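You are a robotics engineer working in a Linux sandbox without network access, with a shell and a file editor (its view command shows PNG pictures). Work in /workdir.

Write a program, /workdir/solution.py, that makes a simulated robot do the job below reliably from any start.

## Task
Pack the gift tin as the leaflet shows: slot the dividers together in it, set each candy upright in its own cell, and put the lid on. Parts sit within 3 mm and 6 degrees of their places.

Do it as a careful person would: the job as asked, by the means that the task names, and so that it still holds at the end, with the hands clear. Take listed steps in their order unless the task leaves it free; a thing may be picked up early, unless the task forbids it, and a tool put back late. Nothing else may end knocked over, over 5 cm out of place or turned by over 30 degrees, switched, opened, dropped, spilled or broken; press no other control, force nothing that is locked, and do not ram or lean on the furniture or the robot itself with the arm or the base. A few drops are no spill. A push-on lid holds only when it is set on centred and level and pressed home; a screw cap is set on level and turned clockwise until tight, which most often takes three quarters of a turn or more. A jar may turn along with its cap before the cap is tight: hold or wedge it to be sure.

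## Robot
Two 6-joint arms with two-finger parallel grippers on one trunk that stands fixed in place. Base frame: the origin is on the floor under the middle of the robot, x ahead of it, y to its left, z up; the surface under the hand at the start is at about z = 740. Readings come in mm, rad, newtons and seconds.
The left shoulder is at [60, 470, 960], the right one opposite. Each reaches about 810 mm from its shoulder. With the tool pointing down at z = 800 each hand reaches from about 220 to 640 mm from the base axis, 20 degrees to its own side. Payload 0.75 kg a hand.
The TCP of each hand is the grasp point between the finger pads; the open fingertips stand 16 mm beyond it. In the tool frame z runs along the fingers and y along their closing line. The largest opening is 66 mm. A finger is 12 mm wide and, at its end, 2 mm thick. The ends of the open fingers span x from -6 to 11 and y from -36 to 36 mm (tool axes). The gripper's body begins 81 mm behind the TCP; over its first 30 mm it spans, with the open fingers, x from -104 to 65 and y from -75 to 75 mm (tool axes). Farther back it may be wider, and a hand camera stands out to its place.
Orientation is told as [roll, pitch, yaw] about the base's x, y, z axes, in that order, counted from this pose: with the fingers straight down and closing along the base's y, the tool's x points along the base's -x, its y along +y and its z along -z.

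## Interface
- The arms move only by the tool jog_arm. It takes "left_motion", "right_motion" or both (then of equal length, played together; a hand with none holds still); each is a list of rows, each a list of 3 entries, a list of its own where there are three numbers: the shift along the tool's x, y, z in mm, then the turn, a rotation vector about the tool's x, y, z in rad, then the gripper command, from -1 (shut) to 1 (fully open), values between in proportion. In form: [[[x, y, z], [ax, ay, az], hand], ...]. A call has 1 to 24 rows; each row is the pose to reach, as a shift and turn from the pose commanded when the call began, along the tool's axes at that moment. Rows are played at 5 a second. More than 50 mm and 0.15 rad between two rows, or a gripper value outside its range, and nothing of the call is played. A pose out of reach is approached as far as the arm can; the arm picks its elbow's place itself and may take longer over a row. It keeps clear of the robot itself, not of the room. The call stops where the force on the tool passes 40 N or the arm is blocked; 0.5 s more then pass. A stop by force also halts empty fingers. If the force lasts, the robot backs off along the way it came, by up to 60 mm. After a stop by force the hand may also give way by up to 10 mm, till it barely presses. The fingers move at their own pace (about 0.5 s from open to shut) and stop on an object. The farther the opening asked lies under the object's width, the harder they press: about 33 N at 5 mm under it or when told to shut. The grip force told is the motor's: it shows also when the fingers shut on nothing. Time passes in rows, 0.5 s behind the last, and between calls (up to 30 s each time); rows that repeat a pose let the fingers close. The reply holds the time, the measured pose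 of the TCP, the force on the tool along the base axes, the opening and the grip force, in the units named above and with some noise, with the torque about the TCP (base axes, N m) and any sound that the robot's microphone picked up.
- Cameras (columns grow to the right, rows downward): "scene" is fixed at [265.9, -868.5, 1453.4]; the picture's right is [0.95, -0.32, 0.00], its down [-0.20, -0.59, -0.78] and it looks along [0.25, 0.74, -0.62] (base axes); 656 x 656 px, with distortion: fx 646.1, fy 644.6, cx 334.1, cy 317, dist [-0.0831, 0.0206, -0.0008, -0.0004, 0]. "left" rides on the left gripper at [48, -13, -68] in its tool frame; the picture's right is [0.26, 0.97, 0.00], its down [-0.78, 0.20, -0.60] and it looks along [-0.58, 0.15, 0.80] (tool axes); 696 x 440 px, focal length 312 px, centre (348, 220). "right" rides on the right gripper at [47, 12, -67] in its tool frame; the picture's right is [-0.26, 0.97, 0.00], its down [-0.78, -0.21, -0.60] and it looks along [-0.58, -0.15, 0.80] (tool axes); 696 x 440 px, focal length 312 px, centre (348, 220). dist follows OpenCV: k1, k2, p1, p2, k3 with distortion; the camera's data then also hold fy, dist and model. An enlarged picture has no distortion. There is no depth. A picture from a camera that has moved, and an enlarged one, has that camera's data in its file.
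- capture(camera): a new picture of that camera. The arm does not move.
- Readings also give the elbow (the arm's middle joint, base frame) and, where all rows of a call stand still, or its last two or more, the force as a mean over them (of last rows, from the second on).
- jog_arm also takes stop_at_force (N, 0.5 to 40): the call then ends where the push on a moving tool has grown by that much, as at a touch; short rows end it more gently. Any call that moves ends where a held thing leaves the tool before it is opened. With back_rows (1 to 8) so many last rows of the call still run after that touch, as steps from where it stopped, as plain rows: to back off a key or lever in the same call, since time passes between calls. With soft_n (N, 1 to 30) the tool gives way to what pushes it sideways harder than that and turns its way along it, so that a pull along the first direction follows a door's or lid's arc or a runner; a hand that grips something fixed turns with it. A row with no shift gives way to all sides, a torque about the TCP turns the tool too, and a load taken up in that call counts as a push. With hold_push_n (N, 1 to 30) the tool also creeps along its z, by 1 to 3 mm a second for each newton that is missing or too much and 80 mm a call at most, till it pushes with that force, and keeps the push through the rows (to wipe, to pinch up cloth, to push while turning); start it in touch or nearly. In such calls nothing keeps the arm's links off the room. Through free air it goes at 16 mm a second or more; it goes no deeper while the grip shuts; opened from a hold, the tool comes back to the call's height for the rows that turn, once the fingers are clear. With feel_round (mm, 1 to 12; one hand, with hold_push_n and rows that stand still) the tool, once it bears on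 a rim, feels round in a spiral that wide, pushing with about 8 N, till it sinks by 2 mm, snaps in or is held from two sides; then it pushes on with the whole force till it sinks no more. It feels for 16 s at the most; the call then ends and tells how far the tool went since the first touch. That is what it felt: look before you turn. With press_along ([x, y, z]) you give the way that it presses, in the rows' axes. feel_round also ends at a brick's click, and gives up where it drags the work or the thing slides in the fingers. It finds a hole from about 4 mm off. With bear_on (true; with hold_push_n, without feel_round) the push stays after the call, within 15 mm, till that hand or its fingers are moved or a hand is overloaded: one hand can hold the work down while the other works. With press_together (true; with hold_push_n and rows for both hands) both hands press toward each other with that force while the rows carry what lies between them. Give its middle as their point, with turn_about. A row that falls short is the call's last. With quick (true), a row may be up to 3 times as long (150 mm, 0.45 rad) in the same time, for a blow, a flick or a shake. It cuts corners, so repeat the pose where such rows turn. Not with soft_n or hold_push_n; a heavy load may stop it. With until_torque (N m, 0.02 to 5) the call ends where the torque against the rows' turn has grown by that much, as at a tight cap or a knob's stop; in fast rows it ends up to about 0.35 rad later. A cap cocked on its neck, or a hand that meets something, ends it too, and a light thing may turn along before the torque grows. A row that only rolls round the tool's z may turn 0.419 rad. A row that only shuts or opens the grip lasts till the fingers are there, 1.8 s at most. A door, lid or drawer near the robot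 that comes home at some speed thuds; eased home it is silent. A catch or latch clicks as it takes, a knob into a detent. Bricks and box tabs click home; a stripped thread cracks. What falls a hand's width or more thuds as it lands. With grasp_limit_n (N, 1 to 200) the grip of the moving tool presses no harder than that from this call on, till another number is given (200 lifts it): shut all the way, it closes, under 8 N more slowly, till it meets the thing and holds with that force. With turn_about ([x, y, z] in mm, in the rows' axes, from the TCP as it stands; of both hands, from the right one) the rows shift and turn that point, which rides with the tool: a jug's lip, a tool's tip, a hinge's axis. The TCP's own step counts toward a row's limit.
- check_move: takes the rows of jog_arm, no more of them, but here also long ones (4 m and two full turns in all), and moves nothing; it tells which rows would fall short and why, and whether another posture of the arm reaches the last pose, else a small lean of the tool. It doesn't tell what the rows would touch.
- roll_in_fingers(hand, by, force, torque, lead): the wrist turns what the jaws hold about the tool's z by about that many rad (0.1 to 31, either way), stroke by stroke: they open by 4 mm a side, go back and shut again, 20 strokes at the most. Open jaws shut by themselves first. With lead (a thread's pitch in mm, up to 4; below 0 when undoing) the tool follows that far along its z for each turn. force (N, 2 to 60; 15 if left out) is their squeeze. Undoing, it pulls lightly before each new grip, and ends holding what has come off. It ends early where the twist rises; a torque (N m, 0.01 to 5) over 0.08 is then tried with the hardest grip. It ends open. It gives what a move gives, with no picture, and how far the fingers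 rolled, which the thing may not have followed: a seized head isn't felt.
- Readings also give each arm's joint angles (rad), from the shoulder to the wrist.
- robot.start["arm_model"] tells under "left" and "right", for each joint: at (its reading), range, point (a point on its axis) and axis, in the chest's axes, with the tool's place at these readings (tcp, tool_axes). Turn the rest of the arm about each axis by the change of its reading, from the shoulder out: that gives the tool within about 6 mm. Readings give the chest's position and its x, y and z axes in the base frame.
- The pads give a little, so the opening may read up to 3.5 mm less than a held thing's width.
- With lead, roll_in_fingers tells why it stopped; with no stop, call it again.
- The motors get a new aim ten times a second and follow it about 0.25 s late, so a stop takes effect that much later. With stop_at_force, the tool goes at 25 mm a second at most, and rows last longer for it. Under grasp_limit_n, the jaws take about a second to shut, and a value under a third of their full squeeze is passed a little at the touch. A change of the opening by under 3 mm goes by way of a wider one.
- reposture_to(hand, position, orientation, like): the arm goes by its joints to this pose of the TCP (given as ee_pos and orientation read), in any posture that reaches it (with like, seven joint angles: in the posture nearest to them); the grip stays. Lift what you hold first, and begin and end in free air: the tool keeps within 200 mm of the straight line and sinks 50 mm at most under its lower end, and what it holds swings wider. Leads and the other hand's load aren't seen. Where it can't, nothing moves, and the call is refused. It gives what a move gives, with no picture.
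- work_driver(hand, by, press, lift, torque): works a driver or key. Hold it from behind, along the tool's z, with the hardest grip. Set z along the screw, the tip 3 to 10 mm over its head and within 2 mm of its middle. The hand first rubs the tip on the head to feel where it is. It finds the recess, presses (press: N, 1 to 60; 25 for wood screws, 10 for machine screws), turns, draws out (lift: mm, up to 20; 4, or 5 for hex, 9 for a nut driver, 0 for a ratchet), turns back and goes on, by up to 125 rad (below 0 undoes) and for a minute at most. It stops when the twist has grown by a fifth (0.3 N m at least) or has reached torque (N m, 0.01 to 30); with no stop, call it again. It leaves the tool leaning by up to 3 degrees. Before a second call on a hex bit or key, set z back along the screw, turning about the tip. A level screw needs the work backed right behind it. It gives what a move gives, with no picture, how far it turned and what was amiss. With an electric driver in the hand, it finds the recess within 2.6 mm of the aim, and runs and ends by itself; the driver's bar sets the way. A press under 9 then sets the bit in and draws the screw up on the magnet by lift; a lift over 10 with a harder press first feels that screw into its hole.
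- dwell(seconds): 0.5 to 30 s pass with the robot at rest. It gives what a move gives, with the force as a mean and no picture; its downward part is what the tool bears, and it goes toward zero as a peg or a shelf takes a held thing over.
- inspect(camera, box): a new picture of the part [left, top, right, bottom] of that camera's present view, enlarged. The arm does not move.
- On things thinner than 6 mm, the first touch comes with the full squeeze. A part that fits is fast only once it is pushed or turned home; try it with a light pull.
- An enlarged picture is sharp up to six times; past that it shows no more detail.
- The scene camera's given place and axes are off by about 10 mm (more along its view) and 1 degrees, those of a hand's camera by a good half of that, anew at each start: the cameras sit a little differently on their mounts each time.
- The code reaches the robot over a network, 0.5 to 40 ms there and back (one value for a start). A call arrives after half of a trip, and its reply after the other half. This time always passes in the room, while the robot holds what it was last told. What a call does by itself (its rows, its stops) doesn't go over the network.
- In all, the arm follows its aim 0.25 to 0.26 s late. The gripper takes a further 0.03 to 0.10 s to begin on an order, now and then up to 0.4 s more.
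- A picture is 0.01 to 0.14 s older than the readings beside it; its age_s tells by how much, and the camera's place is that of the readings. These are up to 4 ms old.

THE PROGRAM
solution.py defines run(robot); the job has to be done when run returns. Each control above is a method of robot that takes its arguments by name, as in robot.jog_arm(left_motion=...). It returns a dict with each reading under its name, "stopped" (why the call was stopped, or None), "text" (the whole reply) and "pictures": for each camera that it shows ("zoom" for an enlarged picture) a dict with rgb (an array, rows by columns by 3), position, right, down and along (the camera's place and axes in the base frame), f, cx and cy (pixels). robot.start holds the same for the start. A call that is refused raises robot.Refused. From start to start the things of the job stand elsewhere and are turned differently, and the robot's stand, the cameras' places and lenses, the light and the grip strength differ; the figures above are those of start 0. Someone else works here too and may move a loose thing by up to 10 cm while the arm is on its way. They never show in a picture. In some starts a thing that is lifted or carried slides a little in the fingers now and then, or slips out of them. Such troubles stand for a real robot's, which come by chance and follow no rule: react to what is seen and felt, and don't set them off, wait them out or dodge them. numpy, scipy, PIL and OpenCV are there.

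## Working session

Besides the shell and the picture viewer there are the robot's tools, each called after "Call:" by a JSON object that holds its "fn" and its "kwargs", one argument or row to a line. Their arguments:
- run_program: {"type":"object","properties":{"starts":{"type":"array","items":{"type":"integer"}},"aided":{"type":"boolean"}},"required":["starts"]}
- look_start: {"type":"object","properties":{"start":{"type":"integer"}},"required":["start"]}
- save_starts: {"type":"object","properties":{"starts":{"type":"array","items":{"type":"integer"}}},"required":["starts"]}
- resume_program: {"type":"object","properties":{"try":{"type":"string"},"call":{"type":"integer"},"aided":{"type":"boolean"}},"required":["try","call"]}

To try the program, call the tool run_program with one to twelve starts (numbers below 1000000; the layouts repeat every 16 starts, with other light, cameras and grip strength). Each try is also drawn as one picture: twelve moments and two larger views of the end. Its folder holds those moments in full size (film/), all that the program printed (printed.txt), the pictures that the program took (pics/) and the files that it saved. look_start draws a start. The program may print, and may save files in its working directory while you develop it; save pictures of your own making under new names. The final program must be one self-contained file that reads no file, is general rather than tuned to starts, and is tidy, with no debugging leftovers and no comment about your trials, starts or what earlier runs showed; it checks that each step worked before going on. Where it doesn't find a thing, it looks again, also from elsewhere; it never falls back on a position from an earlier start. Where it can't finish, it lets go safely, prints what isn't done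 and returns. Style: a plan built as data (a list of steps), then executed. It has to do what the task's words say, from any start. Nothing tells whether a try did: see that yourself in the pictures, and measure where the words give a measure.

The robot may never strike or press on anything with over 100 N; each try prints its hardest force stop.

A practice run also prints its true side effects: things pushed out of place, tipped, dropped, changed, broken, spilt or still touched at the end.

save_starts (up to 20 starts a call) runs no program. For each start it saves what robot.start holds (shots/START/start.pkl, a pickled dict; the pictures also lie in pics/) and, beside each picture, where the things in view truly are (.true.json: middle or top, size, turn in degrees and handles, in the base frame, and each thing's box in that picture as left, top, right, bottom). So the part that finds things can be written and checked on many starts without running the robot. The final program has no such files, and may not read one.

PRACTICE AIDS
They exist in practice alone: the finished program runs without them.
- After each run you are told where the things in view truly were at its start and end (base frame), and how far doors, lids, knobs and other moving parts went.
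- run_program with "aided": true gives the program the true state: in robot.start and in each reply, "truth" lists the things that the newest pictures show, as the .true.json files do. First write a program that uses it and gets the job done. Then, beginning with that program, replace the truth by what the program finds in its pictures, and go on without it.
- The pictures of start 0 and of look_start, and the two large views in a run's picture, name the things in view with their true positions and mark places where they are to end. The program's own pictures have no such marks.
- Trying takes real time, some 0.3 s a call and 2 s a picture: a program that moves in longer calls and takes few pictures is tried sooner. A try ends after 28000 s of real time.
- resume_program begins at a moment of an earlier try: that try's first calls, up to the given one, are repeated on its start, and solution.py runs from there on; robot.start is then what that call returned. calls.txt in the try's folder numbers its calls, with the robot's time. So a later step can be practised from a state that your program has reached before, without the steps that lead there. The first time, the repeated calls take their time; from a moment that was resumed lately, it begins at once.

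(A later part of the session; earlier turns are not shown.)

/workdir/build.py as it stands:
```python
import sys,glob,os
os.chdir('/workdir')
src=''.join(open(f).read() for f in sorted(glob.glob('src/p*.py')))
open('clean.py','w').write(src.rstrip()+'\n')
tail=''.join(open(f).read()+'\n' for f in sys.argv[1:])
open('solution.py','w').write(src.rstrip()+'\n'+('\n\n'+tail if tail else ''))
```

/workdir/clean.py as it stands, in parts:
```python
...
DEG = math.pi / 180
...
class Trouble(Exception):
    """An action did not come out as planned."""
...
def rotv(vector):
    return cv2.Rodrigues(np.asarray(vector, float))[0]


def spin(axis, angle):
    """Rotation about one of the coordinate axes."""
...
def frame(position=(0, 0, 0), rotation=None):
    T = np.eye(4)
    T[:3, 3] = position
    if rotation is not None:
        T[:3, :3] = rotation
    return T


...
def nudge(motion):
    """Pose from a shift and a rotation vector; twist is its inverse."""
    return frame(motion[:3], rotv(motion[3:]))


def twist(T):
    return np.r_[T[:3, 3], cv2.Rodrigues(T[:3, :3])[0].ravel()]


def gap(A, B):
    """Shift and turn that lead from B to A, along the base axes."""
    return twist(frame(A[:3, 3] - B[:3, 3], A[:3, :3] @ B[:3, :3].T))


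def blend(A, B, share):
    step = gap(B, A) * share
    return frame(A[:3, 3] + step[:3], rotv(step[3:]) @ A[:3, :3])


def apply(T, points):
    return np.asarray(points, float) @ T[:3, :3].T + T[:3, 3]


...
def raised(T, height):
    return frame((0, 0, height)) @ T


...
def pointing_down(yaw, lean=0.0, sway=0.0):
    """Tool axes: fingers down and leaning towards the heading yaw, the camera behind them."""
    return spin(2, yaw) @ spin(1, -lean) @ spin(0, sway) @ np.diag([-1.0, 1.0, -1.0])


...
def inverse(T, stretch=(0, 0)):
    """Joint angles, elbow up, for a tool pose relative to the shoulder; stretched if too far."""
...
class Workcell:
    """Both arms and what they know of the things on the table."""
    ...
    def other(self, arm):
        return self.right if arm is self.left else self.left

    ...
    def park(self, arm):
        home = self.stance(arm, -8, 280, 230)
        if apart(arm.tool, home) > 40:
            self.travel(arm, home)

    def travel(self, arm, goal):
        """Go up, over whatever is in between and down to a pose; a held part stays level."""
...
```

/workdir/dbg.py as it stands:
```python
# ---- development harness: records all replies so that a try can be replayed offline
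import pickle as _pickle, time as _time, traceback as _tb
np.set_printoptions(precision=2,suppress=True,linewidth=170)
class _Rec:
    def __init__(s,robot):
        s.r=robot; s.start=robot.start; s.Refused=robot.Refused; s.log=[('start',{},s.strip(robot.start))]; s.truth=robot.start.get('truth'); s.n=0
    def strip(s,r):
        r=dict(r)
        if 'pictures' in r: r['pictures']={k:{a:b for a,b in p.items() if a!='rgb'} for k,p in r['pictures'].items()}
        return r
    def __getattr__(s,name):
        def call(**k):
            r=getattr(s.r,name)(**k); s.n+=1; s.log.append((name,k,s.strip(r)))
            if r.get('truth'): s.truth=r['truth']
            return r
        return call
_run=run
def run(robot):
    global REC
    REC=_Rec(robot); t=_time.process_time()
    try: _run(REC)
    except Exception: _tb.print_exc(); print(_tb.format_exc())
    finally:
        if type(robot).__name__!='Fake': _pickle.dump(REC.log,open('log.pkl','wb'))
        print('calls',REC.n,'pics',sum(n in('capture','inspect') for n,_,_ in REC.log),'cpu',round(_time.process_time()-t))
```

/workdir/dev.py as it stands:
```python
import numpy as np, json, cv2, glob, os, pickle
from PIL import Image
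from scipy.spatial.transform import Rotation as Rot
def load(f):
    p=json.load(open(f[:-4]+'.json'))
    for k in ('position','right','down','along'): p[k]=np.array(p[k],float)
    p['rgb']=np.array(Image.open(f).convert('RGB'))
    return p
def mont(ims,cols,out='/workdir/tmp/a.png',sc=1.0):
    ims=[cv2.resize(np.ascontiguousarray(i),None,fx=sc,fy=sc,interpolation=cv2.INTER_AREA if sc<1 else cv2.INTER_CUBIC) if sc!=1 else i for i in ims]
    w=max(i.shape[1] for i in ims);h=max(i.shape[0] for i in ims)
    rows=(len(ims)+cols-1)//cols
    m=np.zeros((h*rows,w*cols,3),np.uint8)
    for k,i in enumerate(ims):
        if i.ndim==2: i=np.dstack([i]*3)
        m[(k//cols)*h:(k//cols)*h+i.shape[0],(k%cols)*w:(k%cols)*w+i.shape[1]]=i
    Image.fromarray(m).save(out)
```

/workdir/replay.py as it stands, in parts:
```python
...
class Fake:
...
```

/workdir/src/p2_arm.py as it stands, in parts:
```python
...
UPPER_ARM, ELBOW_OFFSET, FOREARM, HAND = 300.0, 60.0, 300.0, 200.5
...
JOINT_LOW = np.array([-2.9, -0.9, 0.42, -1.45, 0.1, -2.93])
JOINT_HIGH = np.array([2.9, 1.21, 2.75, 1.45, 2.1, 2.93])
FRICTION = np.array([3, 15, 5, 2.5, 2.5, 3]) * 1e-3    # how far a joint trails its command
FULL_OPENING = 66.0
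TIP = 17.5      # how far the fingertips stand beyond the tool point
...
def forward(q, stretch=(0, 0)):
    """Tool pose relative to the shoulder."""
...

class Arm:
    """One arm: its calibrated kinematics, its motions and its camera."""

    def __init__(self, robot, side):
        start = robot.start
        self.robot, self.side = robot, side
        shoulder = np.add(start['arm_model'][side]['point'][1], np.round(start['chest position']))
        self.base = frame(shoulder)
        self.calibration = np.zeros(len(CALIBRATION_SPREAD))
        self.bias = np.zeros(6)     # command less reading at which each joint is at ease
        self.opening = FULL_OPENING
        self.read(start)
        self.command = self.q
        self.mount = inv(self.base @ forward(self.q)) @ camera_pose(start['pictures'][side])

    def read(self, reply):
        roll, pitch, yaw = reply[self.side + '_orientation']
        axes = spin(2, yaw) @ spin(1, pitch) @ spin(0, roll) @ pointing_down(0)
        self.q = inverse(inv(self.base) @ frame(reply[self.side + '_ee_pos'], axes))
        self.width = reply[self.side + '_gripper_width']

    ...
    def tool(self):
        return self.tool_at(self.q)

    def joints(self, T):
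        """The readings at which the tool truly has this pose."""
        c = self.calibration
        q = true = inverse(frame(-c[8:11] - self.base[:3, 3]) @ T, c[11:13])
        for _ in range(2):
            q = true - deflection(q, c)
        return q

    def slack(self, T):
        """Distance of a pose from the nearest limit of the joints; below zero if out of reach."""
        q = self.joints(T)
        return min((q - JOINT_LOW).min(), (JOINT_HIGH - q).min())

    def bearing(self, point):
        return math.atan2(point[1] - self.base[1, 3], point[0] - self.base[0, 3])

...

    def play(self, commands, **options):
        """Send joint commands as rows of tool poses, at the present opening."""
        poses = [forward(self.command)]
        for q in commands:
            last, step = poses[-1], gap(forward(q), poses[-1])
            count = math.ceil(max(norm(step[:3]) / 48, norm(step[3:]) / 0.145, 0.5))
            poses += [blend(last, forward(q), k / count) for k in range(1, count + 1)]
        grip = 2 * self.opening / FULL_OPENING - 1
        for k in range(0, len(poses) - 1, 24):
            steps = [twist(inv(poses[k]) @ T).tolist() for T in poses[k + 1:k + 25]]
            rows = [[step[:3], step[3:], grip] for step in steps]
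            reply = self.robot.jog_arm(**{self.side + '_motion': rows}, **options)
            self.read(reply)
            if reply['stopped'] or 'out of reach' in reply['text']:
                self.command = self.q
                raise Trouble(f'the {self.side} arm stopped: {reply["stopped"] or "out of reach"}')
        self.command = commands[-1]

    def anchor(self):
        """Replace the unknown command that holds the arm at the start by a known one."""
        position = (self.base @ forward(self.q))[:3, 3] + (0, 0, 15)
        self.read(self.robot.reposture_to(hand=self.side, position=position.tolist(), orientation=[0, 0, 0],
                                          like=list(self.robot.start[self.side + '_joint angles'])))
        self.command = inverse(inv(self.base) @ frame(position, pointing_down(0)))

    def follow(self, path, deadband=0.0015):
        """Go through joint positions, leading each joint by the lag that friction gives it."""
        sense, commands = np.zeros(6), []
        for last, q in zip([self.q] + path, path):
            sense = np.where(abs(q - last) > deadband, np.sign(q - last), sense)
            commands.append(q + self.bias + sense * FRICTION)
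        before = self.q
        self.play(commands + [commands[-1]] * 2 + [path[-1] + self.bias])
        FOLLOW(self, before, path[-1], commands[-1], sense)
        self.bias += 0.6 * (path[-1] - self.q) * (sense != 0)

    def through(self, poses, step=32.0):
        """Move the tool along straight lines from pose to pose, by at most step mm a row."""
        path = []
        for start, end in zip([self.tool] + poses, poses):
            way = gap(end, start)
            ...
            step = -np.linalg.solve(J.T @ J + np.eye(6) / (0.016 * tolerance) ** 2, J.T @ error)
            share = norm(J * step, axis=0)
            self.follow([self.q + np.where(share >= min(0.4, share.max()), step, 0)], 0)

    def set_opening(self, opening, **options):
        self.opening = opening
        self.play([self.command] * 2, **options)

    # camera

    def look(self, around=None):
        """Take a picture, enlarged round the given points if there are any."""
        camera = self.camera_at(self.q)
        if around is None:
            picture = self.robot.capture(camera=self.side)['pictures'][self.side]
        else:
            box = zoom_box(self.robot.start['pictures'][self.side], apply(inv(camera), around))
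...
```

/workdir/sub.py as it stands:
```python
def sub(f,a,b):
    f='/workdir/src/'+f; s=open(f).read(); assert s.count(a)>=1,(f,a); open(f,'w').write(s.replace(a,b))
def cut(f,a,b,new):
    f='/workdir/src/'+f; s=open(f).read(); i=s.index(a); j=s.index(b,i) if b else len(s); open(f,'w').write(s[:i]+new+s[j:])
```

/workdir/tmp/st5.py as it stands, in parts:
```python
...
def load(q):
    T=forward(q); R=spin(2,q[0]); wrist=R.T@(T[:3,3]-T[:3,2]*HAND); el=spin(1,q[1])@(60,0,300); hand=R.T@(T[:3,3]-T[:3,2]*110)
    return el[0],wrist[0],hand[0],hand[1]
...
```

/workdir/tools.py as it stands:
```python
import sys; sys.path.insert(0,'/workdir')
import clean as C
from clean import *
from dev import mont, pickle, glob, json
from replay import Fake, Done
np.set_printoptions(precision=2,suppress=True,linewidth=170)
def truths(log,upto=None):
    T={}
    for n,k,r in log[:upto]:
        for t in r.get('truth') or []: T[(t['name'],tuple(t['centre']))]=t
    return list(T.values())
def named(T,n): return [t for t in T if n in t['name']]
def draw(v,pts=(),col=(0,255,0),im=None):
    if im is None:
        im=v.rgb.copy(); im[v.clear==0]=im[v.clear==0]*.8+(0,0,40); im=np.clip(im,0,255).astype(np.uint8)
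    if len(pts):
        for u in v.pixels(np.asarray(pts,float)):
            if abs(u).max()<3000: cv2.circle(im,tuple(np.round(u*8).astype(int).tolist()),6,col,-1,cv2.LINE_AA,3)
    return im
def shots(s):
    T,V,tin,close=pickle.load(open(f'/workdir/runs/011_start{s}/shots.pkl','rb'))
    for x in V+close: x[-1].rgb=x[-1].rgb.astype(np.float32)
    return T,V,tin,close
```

```bash
cd /workdir; cat > tmp/e.py <<'E'
import sys; sys.path.insert(0,'/workdir')
from sub import *
sub('p2_arm.py',"FRICTION = np.array([3, 15, 5, 2.5, 2.5, 3]) * 1e-3    # how far a joint trails its command\n","")
sub('p2_arm.py',"class Arm:",'''def lag(q, sense):
    """How far the joints trail their command, by their weight and by friction in this sense."""
    reach = norm(apply(forward(q), (0, 0, -HAND))[:2]) / 100
    sag, friction = np.array([[0, -5.7 - 4 * reach, -5.5, 0, 0, 0], [2, 4 + 3 * reach, 4, 1.5, 1.5, 2]])
    return (sag + sense * friction) / 1000


class Arm:''')
sub('p2_arm.py',"        self.bias = np.zeros(6)     # command less reading at which each joint is at ease\n","")
sub('p2_arm.py',"        self.command = self.q\n        self.mount","        self.command = forward(self.q)      # in the robot's own terms, relative to the shoulder\n        self.mount")
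cut('p2_arm.py',"    def play(","    # camera",'''    def play(self, commands, **options):
        """Send commanded poses as rows, at the present opening."""
        poses = [self.command]
        for T in commands:
            last, step = poses[-1], gap(T, poses[-1])
            count = math.ceil(max(norm(step[:3]) / 48, norm(step[3:]) / 0.145, 0.5))
            poses += [blend(last, T, k / count) for k in range(1, count + 1)]
        grip = 2 * self.opening / FULL_OPENING - 1
        for k in range(0, len(poses) - 1, 24):
            steps = [twist(inv(poses[k]) @ T).tolist() for T in poses[k + 1:k + 25]]
            rows = [[step[:3], step[3:], grip] for step in steps]
            reply = self.robot.jog_arm(**{self.side + '_motion': rows}, **options)
            self.read(reply)
            if reply['stopped'] or 'out of reach' in reply['text']:
                self.command = forward(self.q)
                raise Trouble(f'the {self.side} arm stopped: {reply["stopped"] or "out of reach"}')
        self.command = commands[-1]

    def anchor(self):
        """Replace the unknown command that holds the arm at the start by a known one."""
        position = (self.base @ forward(self.q))[:3, 3] + (0, 0, 15)
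        self.read(self.robot.reposture_to(hand=self.side, position=position.tolist(), orientation=[0, 0, 0],
                                          like=list(self.robot.start[self.side + '_joint angles'])))
        self.command = inv(self.base) @ frame(position, pointing_down(0))

    def follow(self, path):
        """Go through joint positions, leading each joint by its lag."""
        sense, commands = np.zeros(6), []
        for last, q in zip([self.q] + path, path):
            sense = np.where(abs(q - last) > 0.0005, np.sign(q - last), sense)
            commands.append(forward(q + lag(q, sense)))
        self.play(commands + commands[-1:])

    def through(self, poses, step=32.0):
        """Move the tool along straight lines from pose to pose, by at most step mm a row."""
        path = []
        for start, end in zip([self.tool] + poses, poses):
            way = gap(end, start)
            count = math.ceil(max(norm(way[:3]) / step, norm(way[3:]) / 0.13, 0.5))
            path += [self.joints(blend(start, end, k / count)) for k in range(1, count + 1)]
        self.follow([np.clip(q, JOINT_LOW, JOINT_HIGH) for q in path])

    def aim(self, T, tolerance):
        """Come down on a pose, each joint from the same side, till the axes are within tolerance."""
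        target = T
        for _ in range(8):
            above = self.joints(raised(target, 8)) + np.array([1, 0, 0, 1, 0, 1]) * 0.008
            self.follow([above, above, self.joints(raised(target, 4)), self.joints(target)])
            error = gap(T, self.tool)
            SETTLE('aim', error)
            if norm(error[3:] * (0.6, 0.6, 1)) < tolerance and norm(error[:3]) < 4:
                return
            target = frame(target[:3, 3] + 0.6 * error[:3], rotv(0.6 * error[3:]) @ target[:3, :3])

    def shift(self, ways, **options):
        """Shift the command by these vectors from where it is; turning it would unsettle the arm."""
        here = forward(self.q)[:3, 3]
        steps = [forward(self.joints(frame(way) @ self.tool))[:3, 3] - here for way in ways]
        self.play([frame(step) @ self.command for step in steps], **options)

    def glide(self, T, tolerance):
        """Sink to a position in stages, each of which makes up for the last one's drift."""
        for _ in range(12):
            way = T[:3, 3] - self.tool[:3, 3]
            SETTLE('glide', gap(T, self.tool))
            if norm(way[:2]) < tolerance and way[2] > -0.8:
                return
            drop = min(0, max(way[2], 0.65 * way[2] - 1))
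            levels = np.linspace(0, drop, 2 + int(-drop / 8))[1:] if drop < -1.5 else [1.5 + drop, drop]
            self.shift([(way[0], way[1], z) for z in (*levels, drop)])

    def set_opening(self, opening, **options):
        self.opening = opening
        self.play([self.command] * 2, **options)

''')
E
python tmp/e.py
cat > tmp/st.py <<'E'
S=[]
def SETTLE(w,e): S.append((w,e))
def run(robot):
    P=Workcell(robot); rng=np.random.default_rng(0)
    for a in P.arms: a.anchor()
    for a in P.arms:
        P.park(P.other(a))
        for k in range(9):
            while True:
                T=frame((rng.uniform(300,420),rng.uniform(-60,60),900),pointing_down(rng.uniform(-3,3),rng.choice([0,0,10,20])*DEG))
                if a.slack(T)>.1 and a.slack(raised(T,-50))>.1: break
            P.travel(a,T); S.append(('travel',gap(T,a.tool))); a.aim(T,.3*DEG); a.glide(raised(T,-27),.35); S.append(('gate',gap(raised(T,-27),a.tool)))
            a.shift([(0,0,-3),(0,0,-6),(0,0,-6)]); S.append(('end',gap(raised(T,-33),a.tool)))
    _pickle.dump(S,open('st.pkl','wb'))
E
cat > tmp/st2.py <<'E'
import pickle,sys,numpy as np
np.set_printoptions(precision=1,suppress=True,linewidth=200,formatter={'float':lambda x:'%4.1f'%x})
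for d in sys.argv[1:]:
    line=''
    for w,e in pickle.load(open(d+'/st.pkl','rb')):
        e=e*(1,1,1,57,57,57)
        if w=='travel': line='T%.1f/%.1f '%(np.linalg.norm(e[:2]),e[2])
        if w=='aim': line+='a%.2f '%np.linalg.norm(e[3:]*(.6,.6,1))
        if w=='glide': line+='%.1f '%np.linalg.norm(e[:2])
        if w=='gate': line=str(e)+' '+line
        if w=='end': print(e,line)
E
python build.py tmp/st.py dbg.py
```

```text
(no output)
```

Call:
{"fn": "run_program", "kwargs": {
  "starts": [7]
}}

```text
start 7: the program ran to its end; ended at 332 s after 226 calls; force stops 0; side effects: none; picture: runs/017_start7/film.png
truly, at the start (base frame, mm): gift tin middle [561.0, 142.0, 761.0], turned -180.0 degrees; short divider middle [424.0, 405.0, 756.0], turned -20.0 degrees; long divider middle [410.0, 367.0, 756.0], turned -20.0 degrees; short divider middle [397.0, 329.0, 756.0], turned -20.0 degrees; long divider middle [383.0, 292.0, 756.0], turned -20.0 degrees; pecan praline middle [434.0, -324.0, 755.0], turned -172.0 degrees; divinity candy middle [654.0, -320.0, 755.0], turned 134.0 degrees; pecan chocolate middle [386.0, 111.0, 755.0], turned -65.0 degrees; pecan praline middle [535.0, -158.0, 759.0], turned -110.0 degrees; foil truffle middle [316.0, 69.0, 755.0], turned -164.0 degrees; pecan praline middle [314.0, -74.0, 755.0], turned 98.0 degrees; pecan chocolate middle [598.0, 1.0, 755.0], turned 25.0 degrees; divinity candy middle [572.0, -89.0, 759.0], turned 3.0 degrees; pecan praline middle [685.0, -229.0, 755.0], turned -56.0 degrees; window lid middle [734.0, 407.0, 759.0], turned -4.0 degrees; candy tray middle [473.0, -169.0, 744.0], turned -90.0 degrees
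truly, at the end (base frame, mm): gift tin middle [561.0, 142.0, 761.0], turned -180.0 degrees; short divider middle [424.0, 405.0, 756.0], turned -20.0 degrees; long divider middle [410.0, 367.0, 756.0], turned -20.0 degrees; short divider middle [397.0, 329.0, 756.0], turned -20.0 degrees; long divider middle [383.0, 292.0, 756.0], turned -20.0 degrees; pecan praline middle [434.0, -324.0, 755.0], turned -172.0 degrees; divinity candy middle [654.0, -320.0, 755.0], turned 134.0 degrees; pecan chocolate middle [386.0, 111.0, 755.0], turned -65.0 degrees; pecan praline middle [535.0, -158.0, 759.0], turned -110.0 degrees; foil truffle middle [316.0, 69.0, 755.0], turned -164.0 degrees; pecan praline middle [314.0, -74.0, 755.0], turned 98.0 degrees; pecan chocolate middle [598.0, 1.0, 755.0], turned 25.0 degrees; divinity candy middle [572.0, -89.0, 759.0], turned 3.0 degrees; pecan praline middle [685.0, -229.0, 755.0], turned -56.0 degrees; window lid middle [734.0, 407.0, 759.0], turned -4.0 degrees; candy tray middle [473.0, -169.0, 744.0], turned -90.0 degrees
calls 226 pics 0 cpu 1
```

```bash
cd /workdir; python tmp/st2.py runs/017*
```

```text
[-0.0  0.1  0.2 -0.1  0.1  0.2] [-0.0  0.2 -0.4 -0.1  0.1  0.2] T1.9/-1.2 a0.30 0.1 0.2 0.1 0.2 
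[-1.4  1.5 -3.5  1.3  1.1  0.1] [-0.8  0.5  0.4  1.0  0.8  0.1] T0.7/1.2 a0.21 0.4 0.7 0.7 0.7 0.7 0.7 0.7 0.8 0.6 0.4 0.8 0.9 
[-1.3  1.6  0.7 -0.2  0.2  0.0] [ 0.0  0.2  4.7 -0.5 -0.1  0.1] T0.9/-0.3 a0.22 0.9 1.3 0.8 0.8 0.9 0.7 1.3 1.4 0.9 1.0 1.0 0.8 
[-0.9  0.9  0.4 -0.1  0.4  0.2] [-0.0 -0.2  4.9 -0.4  0.2  0.3] T0.8/0.9 a0.26 0.4 0.1 0.4 0.6 0.7 0.8 0.9 0.5 0.2 
[-1.1  2.2  1.5 -0.1  0.1  0.1] [-0.6  0.2  4.6 -0.4 -0.0  0.1] T0.7/-0.1 a0.24 1.3 0.2 1.0 0.7 0.8 0.9 1.0 0.8 0.7 0.6 0.7 0.8 
[-0.6 -0.1  1.6 -0.1 -0.1  0.3] [-0.2 -0.7  5.0 -0.4 -0.3  0.3] T0.8/-3.8 a0.23 1.1 0.9 0.3 0.7 0.9 0.8 0.9 1.2 1.2 0.7 0.8 0.6 
[ 0.2  0.6  0.9 -0.2 -0.1 -0.2] [-0.2 -0.3  3.7 -0.3 -0.3 -0.1] T0.9/0.5 a0.26 a0.22 1.2 1.6 1.1 1.1 0.7 0.7 0.6 0.4 0.5 0.6 0.6 0.6 
[ 0.3  1.7  1.4 -0.0  0.2  0.1] [ 1.3 -0.0  6.5 -0.6 -0.2  0.1] T1.8/-0.4 a0.22 0.7 1.0 1.0 1.0 0.9 1.0 1.0 0.8 0.9 1.0 0.6 0.5 
[-1.0  0.6  2.8 -0.4 -0.1 -0.2] [-0.3 -0.0  4.4 -0.4 -0.2 -0.2] T0.1/0.1 a0.19 0.4 1.1 1.4 0.9 0.6 0.8 0.9 0.8 0.3 
[-0.2 -1.4  0.6 -0.2  0.3  0.0] [ 0.6 -0.3  4.0 -0.1  0.2  0.0] T1.2/-0.1 a0.38 a0.18 0.5 0.5 0.6 0.7 0.7 0.9 0.8 0.6 0.7 0.8 0.8 0.8 
[-0.6 -0.7  0.0  0.1  0.2 -0.1] [ 0.4  0.5  5.6  0.5 -0.2 -0.1] T0.5/1.2 a0.06 0.7 0.7 0.8 1.0 1.2 1.1 0.6 0.7 0.8 0.8 0.7 0.5 
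[ 0.2 -0.9  0.3 -0.2  0.0  0.3] [ 0.2  0.2  0.5 -0.2  0.0  0.3] T1.1/1.3 a0.18 1.4 1.5 1.5 1.7 0.3 
[-0.7 -0.8  0.4  0.1  0.2  0.2] [-0.1  0.2  2.2  0.2  0.0  0.0] T1.0/0.0 a0.13 0.4 0.8 1.0 0.9 0.7 0.2 
[-1.0 -1.5  1.1  0.3  0.1  0.1] [-0.3  0.0  3.9  0.5 -0.1  0.0] T1.2/2.9 a0.04 0.5 0.7 1.0 0.9 1.1 1.4 0.7 0.3 
[-1.3 -1.4 -0.9  0.1  0.2  0.3] [-0.2 -0.2  3.8  0.4 -0.1  0.1] T0.7/0.3 a0.22 0.5 0.9 1.0 1.1 1.0 1.2 0.5 0.3 
[-0.9 -1.5  1.3 -0.1  0.1 -0.0] [ 0.2 -0.2  5.1  0.4 -0.4 -0.0] T0.8/-0.3 a0.13 1.0 0.5 1.3 1.5 0.7 0.7 0.6 0.5 0.3 
[-1.2 -1.2  0.3  0.4  0.1  0.0] [ 0.2 -0.3  3.1  0.6 -0.1  0.1] T1.8/1.8 a0.14 1.2 0.9 0.7 0.9 0.8 0.8 1.0 1.3 1.1 1.0 0.3 
[ 0.2  0.0 -0.6 -0.1  0.1 -0.0] [-0.1  0.1  0.3 -0.2  0.1 -0.0] T0.2/0.4 a0.07 1.5 1.2 0.9 0.2 
```

```bash
cd /workdir; cat > tmp/st6.py <<'E'
import sys; sys.path.insert(0,'/workdir')
from tools import *
np.set_printoptions(precision=2,suppress=True,linewidth=220,formatter={'float':lambda x:'%5.1f'%x})
d=sys.argv[1]; F=Fake(d); a=Arm(F,'left'); cmd=None; last=None
for i,(n,k,r) in enumerate(F.log):
    if n=='reposture_to' and k['hand']=='left': cmd=frame(np.array(k['position'])-a.base[:3,3],pointing_down(0))
    if n=='jog_arm' and 'left_motion' in k:
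        row=k['left_motion'][-1]; old=cmd; cmd=cmd@nudge(np.r_[row[0],row[1]]); oq=a.q; a.read(r); M=spin(2,a.q[0]).T
        if int(sys.argv[2])<=i<int(sys.argv[3]): print(i,len(k['left_motion']),'cmd',M@(cmd-old)[:3,3],'moved',M@(forward(a.q)-forward(oq))[:3,3],'dq',np.clip(a.q-oq,-.099,.099)*1e3,'c-q',(inverse(cmd)-a.q)*1e3)
E
python tmp/st6.py runs/017_start7 4 58
```

```text
5 14 cmd [170.5 -76.1 -137.3] moved [169.0 -73.9 -127.8] dq [-99.0  99.0 -99.0   2.5 -68.1 -99.0] c-q [ -3.2 -15.0   8.9  -2.1 -13.9  -5.7]
6 5 cmd [ -1.9  -0.3  -2.4] moved [ -1.5  -1.0  -1.7] dq [ -1.9  -0.9   7.4   0.2  -1.5  -2.0] c-q [ -1.3 -14.1   9.5  -3.8 -12.5  -3.8]
7 4 cmd [ -0.1  -0.1 -18.2] moved [  0.1  -0.1 -15.4] dq [ -0.0   6.0  41.1  -0.3 -54.1  -0.1] c-q [ -1.4  -6.8   5.8  -3.6  -9.0  -3.7]
8 3 cmd [ -0.2  -0.0  -8.2] moved [ -0.3  -0.0  -8.6] dq [ -0.1   6.6  17.3   0.0 -23.8  -0.1] c-q [ -1.3  -6.7   4.4  -3.6  -7.7  -3.6]
9 2 cmd [  0.1   0.0  -2.5] moved [  0.3  -0.1  -2.1] dq [ -0.2   3.3   1.2   0.0  -4.4  -0.2] c-q [ -1.1  -7.2   6.6  -3.6  -9.5  -3.3]
10 3 cmd [  0.0  -0.0  -6.0] moved [ -0.1   0.1  -6.6] dq [  0.1   6.2  11.1   0.0 -17.3   0.1] c-q [ -1.2  -7.5   5.2  -3.6  -7.7  -3.4]
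11 24 cmd [ 22.3 -20.7  25.1] moved [ 19.0 -20.5  19.3] dq [-38.3  71.4 -99.0   0.6  99.0  99.0] c-q [ -1.9  -0.3 -27.2  -1.9  10.8   4.1]
12 17 cmd [  8.7 -13.4  12.7] moved [ 10.2 -13.2  12.7] dq [-22.2  56.3 -99.0  -4.3  94.5  99.0] c-q [ -3.2  -8.6 -11.1   1.6   0.7  -0.7]
13 5 cmd [  0.8  -0.3  21.6] moved [  0.3  -0.1   0.4] dq [ -2.3  -3.1   4.5   6.1  -5.3  -1.5] c-q [ -0.9 -47.7  -7.7  -6.0   3.0  -3.2]
14 4 cmd [  0.3  -0.3 -18.0] moved [ -0.3   0.1 -14.6] dq [  0.7  -5.0  58.2  -1.6 -59.4   0.6] c-q [ -2.1 -41.2  -8.5  -4.4   3.6  -4.2]
15 3 cmd [  0.6  -0.3  -8.5] moved [  1.2  -0.7  -3.0] dq [ -1.0  -0.9  11.8  -0.8 -18.9   0.1] c-q [ -1.7 -34.9  -1.9  -3.6  -1.3  -4.8]
16 2 cmd [ -0.6   0.4  -6.6] moved [ -1.1  -0.2  -8.0] dq [ -0.7   1.3  24.3   1.0 -23.0  -1.9] c-q [ -0.3 -37.5  -1.8  -4.6  -1.4  -2.2]
17 3 cmd [  0.5   0.6  -0.6] moved [  0.0   0.0   0.0] dq [  0.0   0.0   0.0   0.0   0.0   0.0] c-q [  0.7 -34.5  -5.4  -4.7  -0.9  -1.2]
18 3 cmd [  0.5   0.6  -0.6] moved [ -0.0  -0.0   0.2] dq [  0.0  -0.1  -0.4  -0.0   0.6   0.0] c-q [  1.7 -31.4  -8.5  -4.8  -0.8  -0.2]
19 3 cmd [  0.5   0.6  -0.8] moved [  0.8  -0.1   1.1] dq [ -0.1  -1.2  -1.4  -0.2  -1.9   1.0] c-q [  2.8 -27.2 -10.2  -4.6   1.1  -0.2]
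20 2 cmd [ -0.3   0.6  -1.9] moved [  0.5   0.7   0.3] dq [  1.2  -0.8   0.6   0.3  -2.9   0.2] c-q [  2.7 -27.3  -2.6  -5.0  -3.2   0.8]
21 2 cmd [ -0.8  -0.1  -2.2] moved [ -0.2   0.0  -3.0] dq [  0.1   0.7   8.7   0.0  -9.4   0.0] c-q [  2.5 -31.7   2.9  -5.0  -4.3   0.7]
22 3 cmd [ -0.6  -0.1  -0.0] moved [ -0.7   0.2  -2.1] dq [  0.7  -0.3   7.7  -0.8  -5.5  -0.2] c-q [  1.6 -34.8   1.7  -4.2  -1.8   0.7]
23 3 cmd [  0.1  -0.4   0.0] moved [ -0.8  -0.2  -1.6] dq [ -0.2   0.5   4.5  -0.3  -1.8  -0.2] c-q [  1.2 -34.9  -3.5  -3.8   0.3   0.2]
24 3 cmd [  0.8  -0.2   0.0] moved [ -0.1   0.1   0.2] dq [  0.1  -0.6   0.4  -0.0   0.1   0.1] c-q [  0.8 -29.7 -12.5  -3.8   4.1  -0.2]
25 3 cmd [  0.9  -0.2   0.0] moved [  1.8   0.1   3.9] dq [  0.1  -1.3 -10.5   0.1   4.2   0.2] c-q [  0.3 -23.4 -11.4  -3.9   4.3  -0.7]
26 3 cmd [  0.0  -0.0  -6.0] moved [  1.2  -0.1  -2.1] dq [ -0.5  -0.1   7.3   1.1 -14.5  -0.7] c-q [  0.8 -20.2  -4.6  -5.0   1.5  -0.1]
27 18 cmd [-84.0 -45.8  39.0] moved [-84.3 -46.3  29.8] dq [ 33.1 -99.0  99.0 -99.0 -13.4 -99.0] c-q [  2.3 -45.3   1.0  -6.7  -2.5  -2.5]
28 5 cmd [ -2.1  -2.0 -18.7] moved [  0.5  -1.0   0.4] dq [ -2.0   1.4  -3.8  -0.1   1.7  -2.6] c-q [  0.3  -8.3   4.8  -6.6  -4.2   4.2]
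29 4 cmd [ -0.9   0.2 -19.0] moved [ -2.2   0.1 -18.4] dq [ -0.2  11.2  44.1  -2.6 -55.3  17.2] c-q [  0.8  -1.2  -5.2  -7.4   1.7   5.2]
30 2 cmd [  1.3   0.1  -7.0] moved [  0.7  -0.4  -7.6] dq [ -0.5  14.6   1.2  -1.9 -11.3   3.2] c-q [  1.4  -2.7  -5.0  -6.7  -0.7   7.1]
31 2 cmd [  0.6   0.5  -1.7] moved [ -0.2   0.3  -2.3] dq [  0.4   3.2   2.4   0.1  -4.0   3.0] c-q [  1.9  -1.6  -9.0  -6.9   1.1   5.8]
32 3 cmd [  0.8   0.2  -0.0] moved [ -0.1   0.3  -2.8] dq [  0.8   6.9  -1.9  -0.3   0.6   1.5] c-q [  1.5  -5.8 -12.0  -6.4   2.6   3.9]
33 3 cmd [  0.9  -0.1   0.0] moved [  0.3   0.0   0.1] dq [  0.1   0.8  -1.9   0.1   1.0  -0.3] c-q [  1.1  -3.5 -15.8  -6.3   3.9   3.0]
34 3 cmd [  0.6  -0.2   0.0] moved [  1.9  -0.3   0.4] dq [ -0.6   4.0  -8.9   0.2   1.6  -1.3] c-q [  1.4  -5.3 -10.9  -6.4   3.8   3.4]
35 3 cmd [ -1.3   0.1  -0.0] moved [  0.1  -0.1  -0.1] dq [ -0.1   0.4  -0.4  -0.0  -0.1  -0.1] c-q [  1.7 -10.1  -2.5  -6.6   0.6   4.9]
36 3 cmd [ -1.4   0.2  -0.0] moved [ -0.5   0.0  -0.8] dq [  0.5   1.0   1.6  -1.4   0.1   0.7] c-q [  1.6 -15.7   4.3  -5.5  -2.9   5.8]
37 3 cmd [ -0.9   0.2  -0.0] moved [ -1.9   0.2  -2.1] dq [ -0.2  -0.8   9.0   1.0  -3.8   0.3] c-q [  2.1 -17.9   0.6  -6.7  -1.1   6.6]
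38 3 cmd [  1.0   0.0   0.0] moved [ -0.0  -0.0  -0.1] dq [  0.0   0.1   0.1  -0.0  -0.2   0.1] c-q [  2.1 -14.5  -5.9  -6.5   1.8   5.6]
39 3 cmd [  1.0   0.0  -0.0] moved [  0.2  -0.0   0.2] dq [ -0.1   0.5  -1.6   0.1   1.0  -0.4] c-q [  2.2 -11.4 -10.7  -6.3   3.4   5.1]
40 3 cmd [  0.8   0.1  -0.0] moved [  0.9  -0.1   1.1] dq [  0.1   0.2  -4.4  -0.6   1.8   0.8] c-q [  2.2  -8.8 -11.3  -5.6   3.8   3.6]
41 3 cmd [  0.0  -0.0  -6.0] moved [  1.9   0.2  -2.0] dq [  0.1   3.7  -0.3  -0.3 -10.7   1.3] c-q [  2.1  -4.9  -3.5  -6.6   0.2   7.6]
42 10 cmd [ 61.5   0.2  36.8] moved [ 60.7   0.3  32.8] dq [-63.1  99.0 -99.0  99.0  99.0 -99.0] c-q [ -0.4  -5.1 -16.4  -0.1   6.2   0.9]
43 5 cmd [ -1.1  -0.6  -2.3] moved [  0.7   0.9   0.1] dq [ -0.3   1.4  -3.6   5.5  -0.3   0.2] c-q [ -0.1  -6.5  -4.8  -8.6   3.5   4.7]
44 4 cmd [ -0.3  -0.4 -18.0] moved [ -0.1  -0.4 -15.1] dq [ -0.9   5.0  41.1   0.1 -47.5   8.5] c-q [  0.2  -4.3   1.0  -9.2  -2.3   4.8]
45 3 cmd [ -0.1   0.0  -8.2] moved [ -0.1  -0.4  -8.6] dq [ -0.6   4.1  21.1  -0.7 -26.0   3.5] c-q [  0.8  -3.7  -1.5  -8.8   0.6   5.3]
46 2 cmd [  0.0   0.4  -2.5] moved [ -0.2  -0.1  -3.5] dq [  0.2   5.6   1.5  -1.1  -3.2   3.4] c-q [  1.4  -7.4   1.8  -7.9  -2.7   3.8]
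47 3 cmd [  0.2   0.5  -0.0] moved [ -0.1  -0.1  -0.7] dq [ -0.2   0.6   1.2   0.1  -1.5   2.1] c-q [  2.6  -6.9  -1.4  -7.9  -0.1   2.5]
48 3 cmd [  0.3   0.6  -0.0] moved [ -0.2   0.0  -0.4] dq [ -0.1   0.8  -0.2   0.5   1.0  -2.0] c-q [  3.8  -6.3  -3.8  -8.3   0.3   5.4]
49 3 cmd [  0.5   0.6  -0.0] moved [ -0.3   0.2  -2.6] dq [  0.3   4.1   1.2  -0.2  -2.0   1.2] c-q [  4.5  -7.9  -9.8  -8.0   4.6   4.9]
50 3 cmd [  0.7   0.4  -0.0] moved [  0.5   0.0  -0.0] dq [  0.0   2.7  -5.2   0.1   2.6   0.6] c-q [  5.2  -6.7 -11.9  -8.0   5.6   4.4]
51 3 cmd [  0.2   0.4  -0.0] moved [  0.1   0.5  -0.2] dq [  0.9   0.7  -0.7   0.0   0.1   0.9] c-q [  5.0  -6.2 -13.6  -8.0   6.7   4.0]
52 3 cmd [  0.0  -0.0  -6.0] moved [  1.4   0.1  -1.5] dq [  0.1   2.9  -0.7   0.4  -7.5   0.4] c-q [  4.9  -4.6  -1.2  -8.7  -1.7   6.4]
53 24 cmd [-22.4  -4.5  45.6] moved [-23.5  -2.3  22.4] dq [-45.5 -99.0  99.0  99.0 -77.3 -99.0] c-q [ -1.3 -53.4   7.0  -2.0  -4.7  -7.7]
54 14 cmd [-13.5  -0.9   8.8] moved [-13.5  -1.5  11.1] dq [-20.3 -76.4  98.4  47.0 -37.8 -99.0] c-q [ -1.3 -48.0   2.6   1.5  -3.5  -8.5]
55 5 cmd [ -1.8  -0.6 -20.2] moved [  0.7   0.8   2.4] dq [  0.2  -1.9  -4.9   3.4   3.7  -4.5] c-q [ -1.5  -7.2   7.6  -4.9  -7.2  -4.0]
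56 4 cmd [ -1.2  -0.4 -20.2] moved [ -1.2  -0.6 -20.7] dq [ -1.2  15.5  43.6   0.1 -59.1  -1.4] c-q [ -1.2  -8.1   7.5  -4.9  -6.3  -3.3]
57 2 cmd [ -0.1   0.2  -6.7] moved [ -0.8  -0.6  -6.6] dq [ -0.9   5.6  12.8  -0.7 -16.6  -0.7] c-q [  0.0  -6.8   5.7  -4.2  -7.6  -2.2]
```

```bash
cd /workdir; cat > tmp/e.py <<'E'
import sys; sys.path.insert(0,'/workdir')
from sub import *
sub('p2_arm.py',"np.array([1, 0, 0, 1, 0, 1]) * 0.008","np.array([1, -1, 0, 1, 0, 1]) * 0.008")
sub('p2_arm.py',"""            above = self.joints(raised(target, 8)) + np.array([1, -1, 0, 1, 0, 1]) * 0.008
            self.follow([above, above, self.joints(raised(target, 4)), self.joints(target)])""","""            q = self.joints(target)
            above = self.joints(raised(target, 8)) + np.array([1, -1, 0, 1, 0, 1]) * 0.008
            self.follow([above, above, (above + q) / 2, q])""")
cut('p2_arm.py',"    def glide(","    def set_opening",'''    def glide(self, T, tolerance, rise):
        """Sink to a position; while that misses, repeat the stroke from rise mm up, corrected."""
        aside = spin(2, self.bearing(T[:3, 3])) @ (0, 5, 0)
        for attempt in range(6):
            way = T[:3, 3] - self.tool[:3, 3]
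            SETTLE('glide', gap(T, self.tool))
            if attempt and norm(way[:2]) < tolerance and abs(way[2]) < 1.2:
                return
            stroke = [way + (0, 0, z) for z in np.linspace(rise, 0, 2 + int(rise / 7))]
            self.shift([stroke[0] + aside] * 2 + stroke + [way])

''')
E
python tmp/e.py; sed -i 's/a.glide(raised(T,-27),.35)/a.glide(raised(T,-27),.35,24 if k%2 else 12)/' tmp/st.py; python build.py tmp/st.py dbg.py
```

```text
(no output)
```

Call:
{"fn": "run_program", "kwargs": {
  "starts": [7]
}}

```text
start 7: the program ran to its end; ended at 333 s after 161 calls; force stops 0; side effects: none; picture: runs/018_start7/film.png
truly, at the start (base frame, mm): gift tin middle [561.0, 142.0, 761.0], turned -180.0 degrees; short divider middle [424.0, 405.0, 756.0], turned -20.0 degrees; long divider middle [410.0, 367.0, 756.0], turned -20.0 degrees; short divider middle [397.0, 329.0, 756.0], turned -20.0 degrees; long divider middle [383.0, 292.0, 756.0], turned -20.0 degrees; pecan praline middle [434.0, -324.0, 755.0], turned -172.0 degrees; divinity candy middle [654.0, -320.0, 755.0], turned 134.0 degrees; pecan chocolate middle [386.0, 111.0, 755.0], turned -65.0 degrees; pecan praline middle [535.0, -158.0, 759.0], turned -110.0 degrees; foil truffle middle [316.0, 69.0, 755.0], turned -164.0 degrees; pecan praline middle [314.0, -74.0, 755.0], turned 98.0 degrees; pecan chocolate middle [598.0, 1.0, 755.0], turned 25.0 degrees; divinity candy middle [572.0, -89.0, 759.0], turned 3.0 degrees; pecan praline middle [685.0, -229.0, 755.0], turned -56.0 degrees; window lid middle [734.0, 407.0, 759.0], turned -4.0 degrees; candy tray middle [473.0, -169.0, 744.0], turned -90.0 degrees
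truly, at the end (base frame, mm): gift tin middle [561.0, 142.0, 761.0], turned -180.0 degrees; short divider middle [424.0, 405.0, 756.0], turned -20.0 degrees; long divider middle [410.0, 367.0, 756.0], turned -20.0 degrees; short divider middle [397.0, 329.0, 756.0], turned -20.0 degrees; long divider middle [383.0, 292.0, 756.0], turned -20.0 degrees; pecan praline middle [434.0, -324.0, 755.0], turned -172.0 degrees; divinity candy middle [654.0, -320.0, 755.0], turned 134.0 degrees; pecan chocolate middle [386.0, 111.0, 755.0], turned -65.0 degrees; pecan praline middle [535.0, -158.0, 759.0], turned -110.0 degrees; foil truffle middle [316.0, 69.0, 755.0], turned -164.0 degrees; pecan praline middle [314.0, -74.0, 755.0], turned 98.0 degrees; pecan chocolate middle [598.0, 1.0, 755.0], turned 25.0 degrees; divinity candy middle [572.0, -89.0, 759.0], turned 3.0 degrees; pecan praline middle [685.0, -229.0, 755.0], turned -56.0 degrees; window lid middle [734.0, 407.0, 759.0], turned -4.0 degrees; candy tray middle [473.0, -169.0, 744.0], turned -90.0 degrees
calls 161 pics 0 cpu 1
```

```bash
cd /workdir; python tmp/st2.py runs/018*
```

```text
[ 0.8 -0.2  0.1 -0.2  0.1  0.2] [ 0.6 -0.1  1.8 -0.4  0.0  0.2] T1.9/-1.2 a0.26 0.2 0.7 2.0 1.8 1.0 1.4 
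[-0.7  0.6 -1.8 -0.0  0.2  0.3] [-0.3  0.1  0.7 -0.1  0.1  0.3] T0.7/0.6 a0.19 1.1 0.9 0.3 
[ 0.0  0.2  0.5 -0.4 -0.1 -0.2] [-0.1  0.3  0.1 -0.2 -0.1 -0.2] T1.0/-0.2 a0.40 a0.10 0.1 0.6 0.3 
[-0.0 -0.2 -1.2 -0.1  0.4 -0.3] [-0.1  0.0 -0.8 -0.2  0.3 -0.4] T0.7/0.6 a0.26 0.5 0.4 0.1 
[-0.3  0.2 -1.4  0.1  0.1  0.0] [ 0.1 -1.1  1.5 -0.3 -0.1  0.0] T1.1/0.5 a0.41 a0.10 0.5 0.5 1.0 1.1 1.6 0.7 
[-0.1  0.5 -3.7 -0.0 -0.2 -0.3] [-0.2  0.2 -0.7 -0.3 -0.4 -0.2] T0.8/-6.7 a0.32 a0.25 1.1 1.8 2.2 3.1 1.3 0.7 
[ 0.4  0.1  1.8 -0.1 -0.1  0.1] [ 0.7 -0.1  4.9 -0.3 -0.1  0.2] T0.8/1.3 a0.20 1.0 1.3 0.9 0.5 3.1 1.7 
[-1.0  0.9 -2.5 -0.1  0.2  0.1] [-0.7  0.7 -1.1 -0.1  0.2  0.1] T0.5/0.6 a0.21 0.9 1.3 1.7 1.4 0.8 1.2 
[-0.6  1.3 -3.2 -0.0 -0.0 -0.1] [ 0.1  0.1 -1.1 -0.3 -0.1 -0.1] T0.2/1.3 a0.14 0.8 0.3 0.7 1.6 0.2 
[ 1.2  0.9 -0.2  0.4 -0.2  0.0] [ 0.7  0.3  1.0  0.5 -0.3  0.0] T2.0/0.7 a0.05 2.7 1.6 2.1 1.5 1.6 1.0 
[ 0.1 -0.9 -0.8  0.0  0.2 -0.1] [ 0.8 -0.1  0.6  0.1  0.2  0.0] T1.3/0.3 a0.15 2.1 2.1 1.2 0.4 1.1 1.4 
[ 0.2 -0.7 -0.3  0.2 -0.0 -0.2] [ 0.2 -0.6 -0.2  0.1 -0.1 -0.0] T2.1/2.7 a0.18 1.6 0.4 0.8 1.9 0.5 0.8 
[-1.1 -0.7 -4.7  0.1  0.2 -0.1] [-1.1 -0.8 -2.3  0.4  0.2 -0.0] T1.5/1.1 a0.08 1.8 1.2 0.9 0.6 0.6 0.9 
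[-0.7 -0.3 -4.7  0.4  0.2 -0.0] [-0.6 -0.1 -2.0  0.5 -0.0 -0.1] T1.4/3.4 a0.11 0.9 1.3 0.5 0.2 0.7 1.6 
[ 0.1  0.5 -0.1  0.3  0.2 -0.1] [ 0.2 -0.1  0.7  0.4  0.1 -0.1] T0.8/0.8 a0.18 1.2 1.1 1.1 1.3 0.9 0.2 
[-0.0  0.2 -1.4 -0.0  0.0  0.1] [ 0.1  0.1  0.6  0.1 -0.2  0.1] T1.6/1.8 a0.15 1.0 0.5 1.1 1.0 0.6 0.6 
[ 0.9  0.6  0.9  0.4 -0.0 -0.1] [ 0.9  0.5  3.3  0.6 -0.2 -0.2] T0.8/0.9 a0.28 1.2 1.6 0.8 1.0 0.7 1.5 
[-2.0 -0.2 -4.1 -0.1  0.3  0.2] [-0.4  0.4 -0.9  0.3 -0.0  0.2] T0.9/0.2 a0.22 1.2 1.8 1.0 1.5 2.3 2.1 
```

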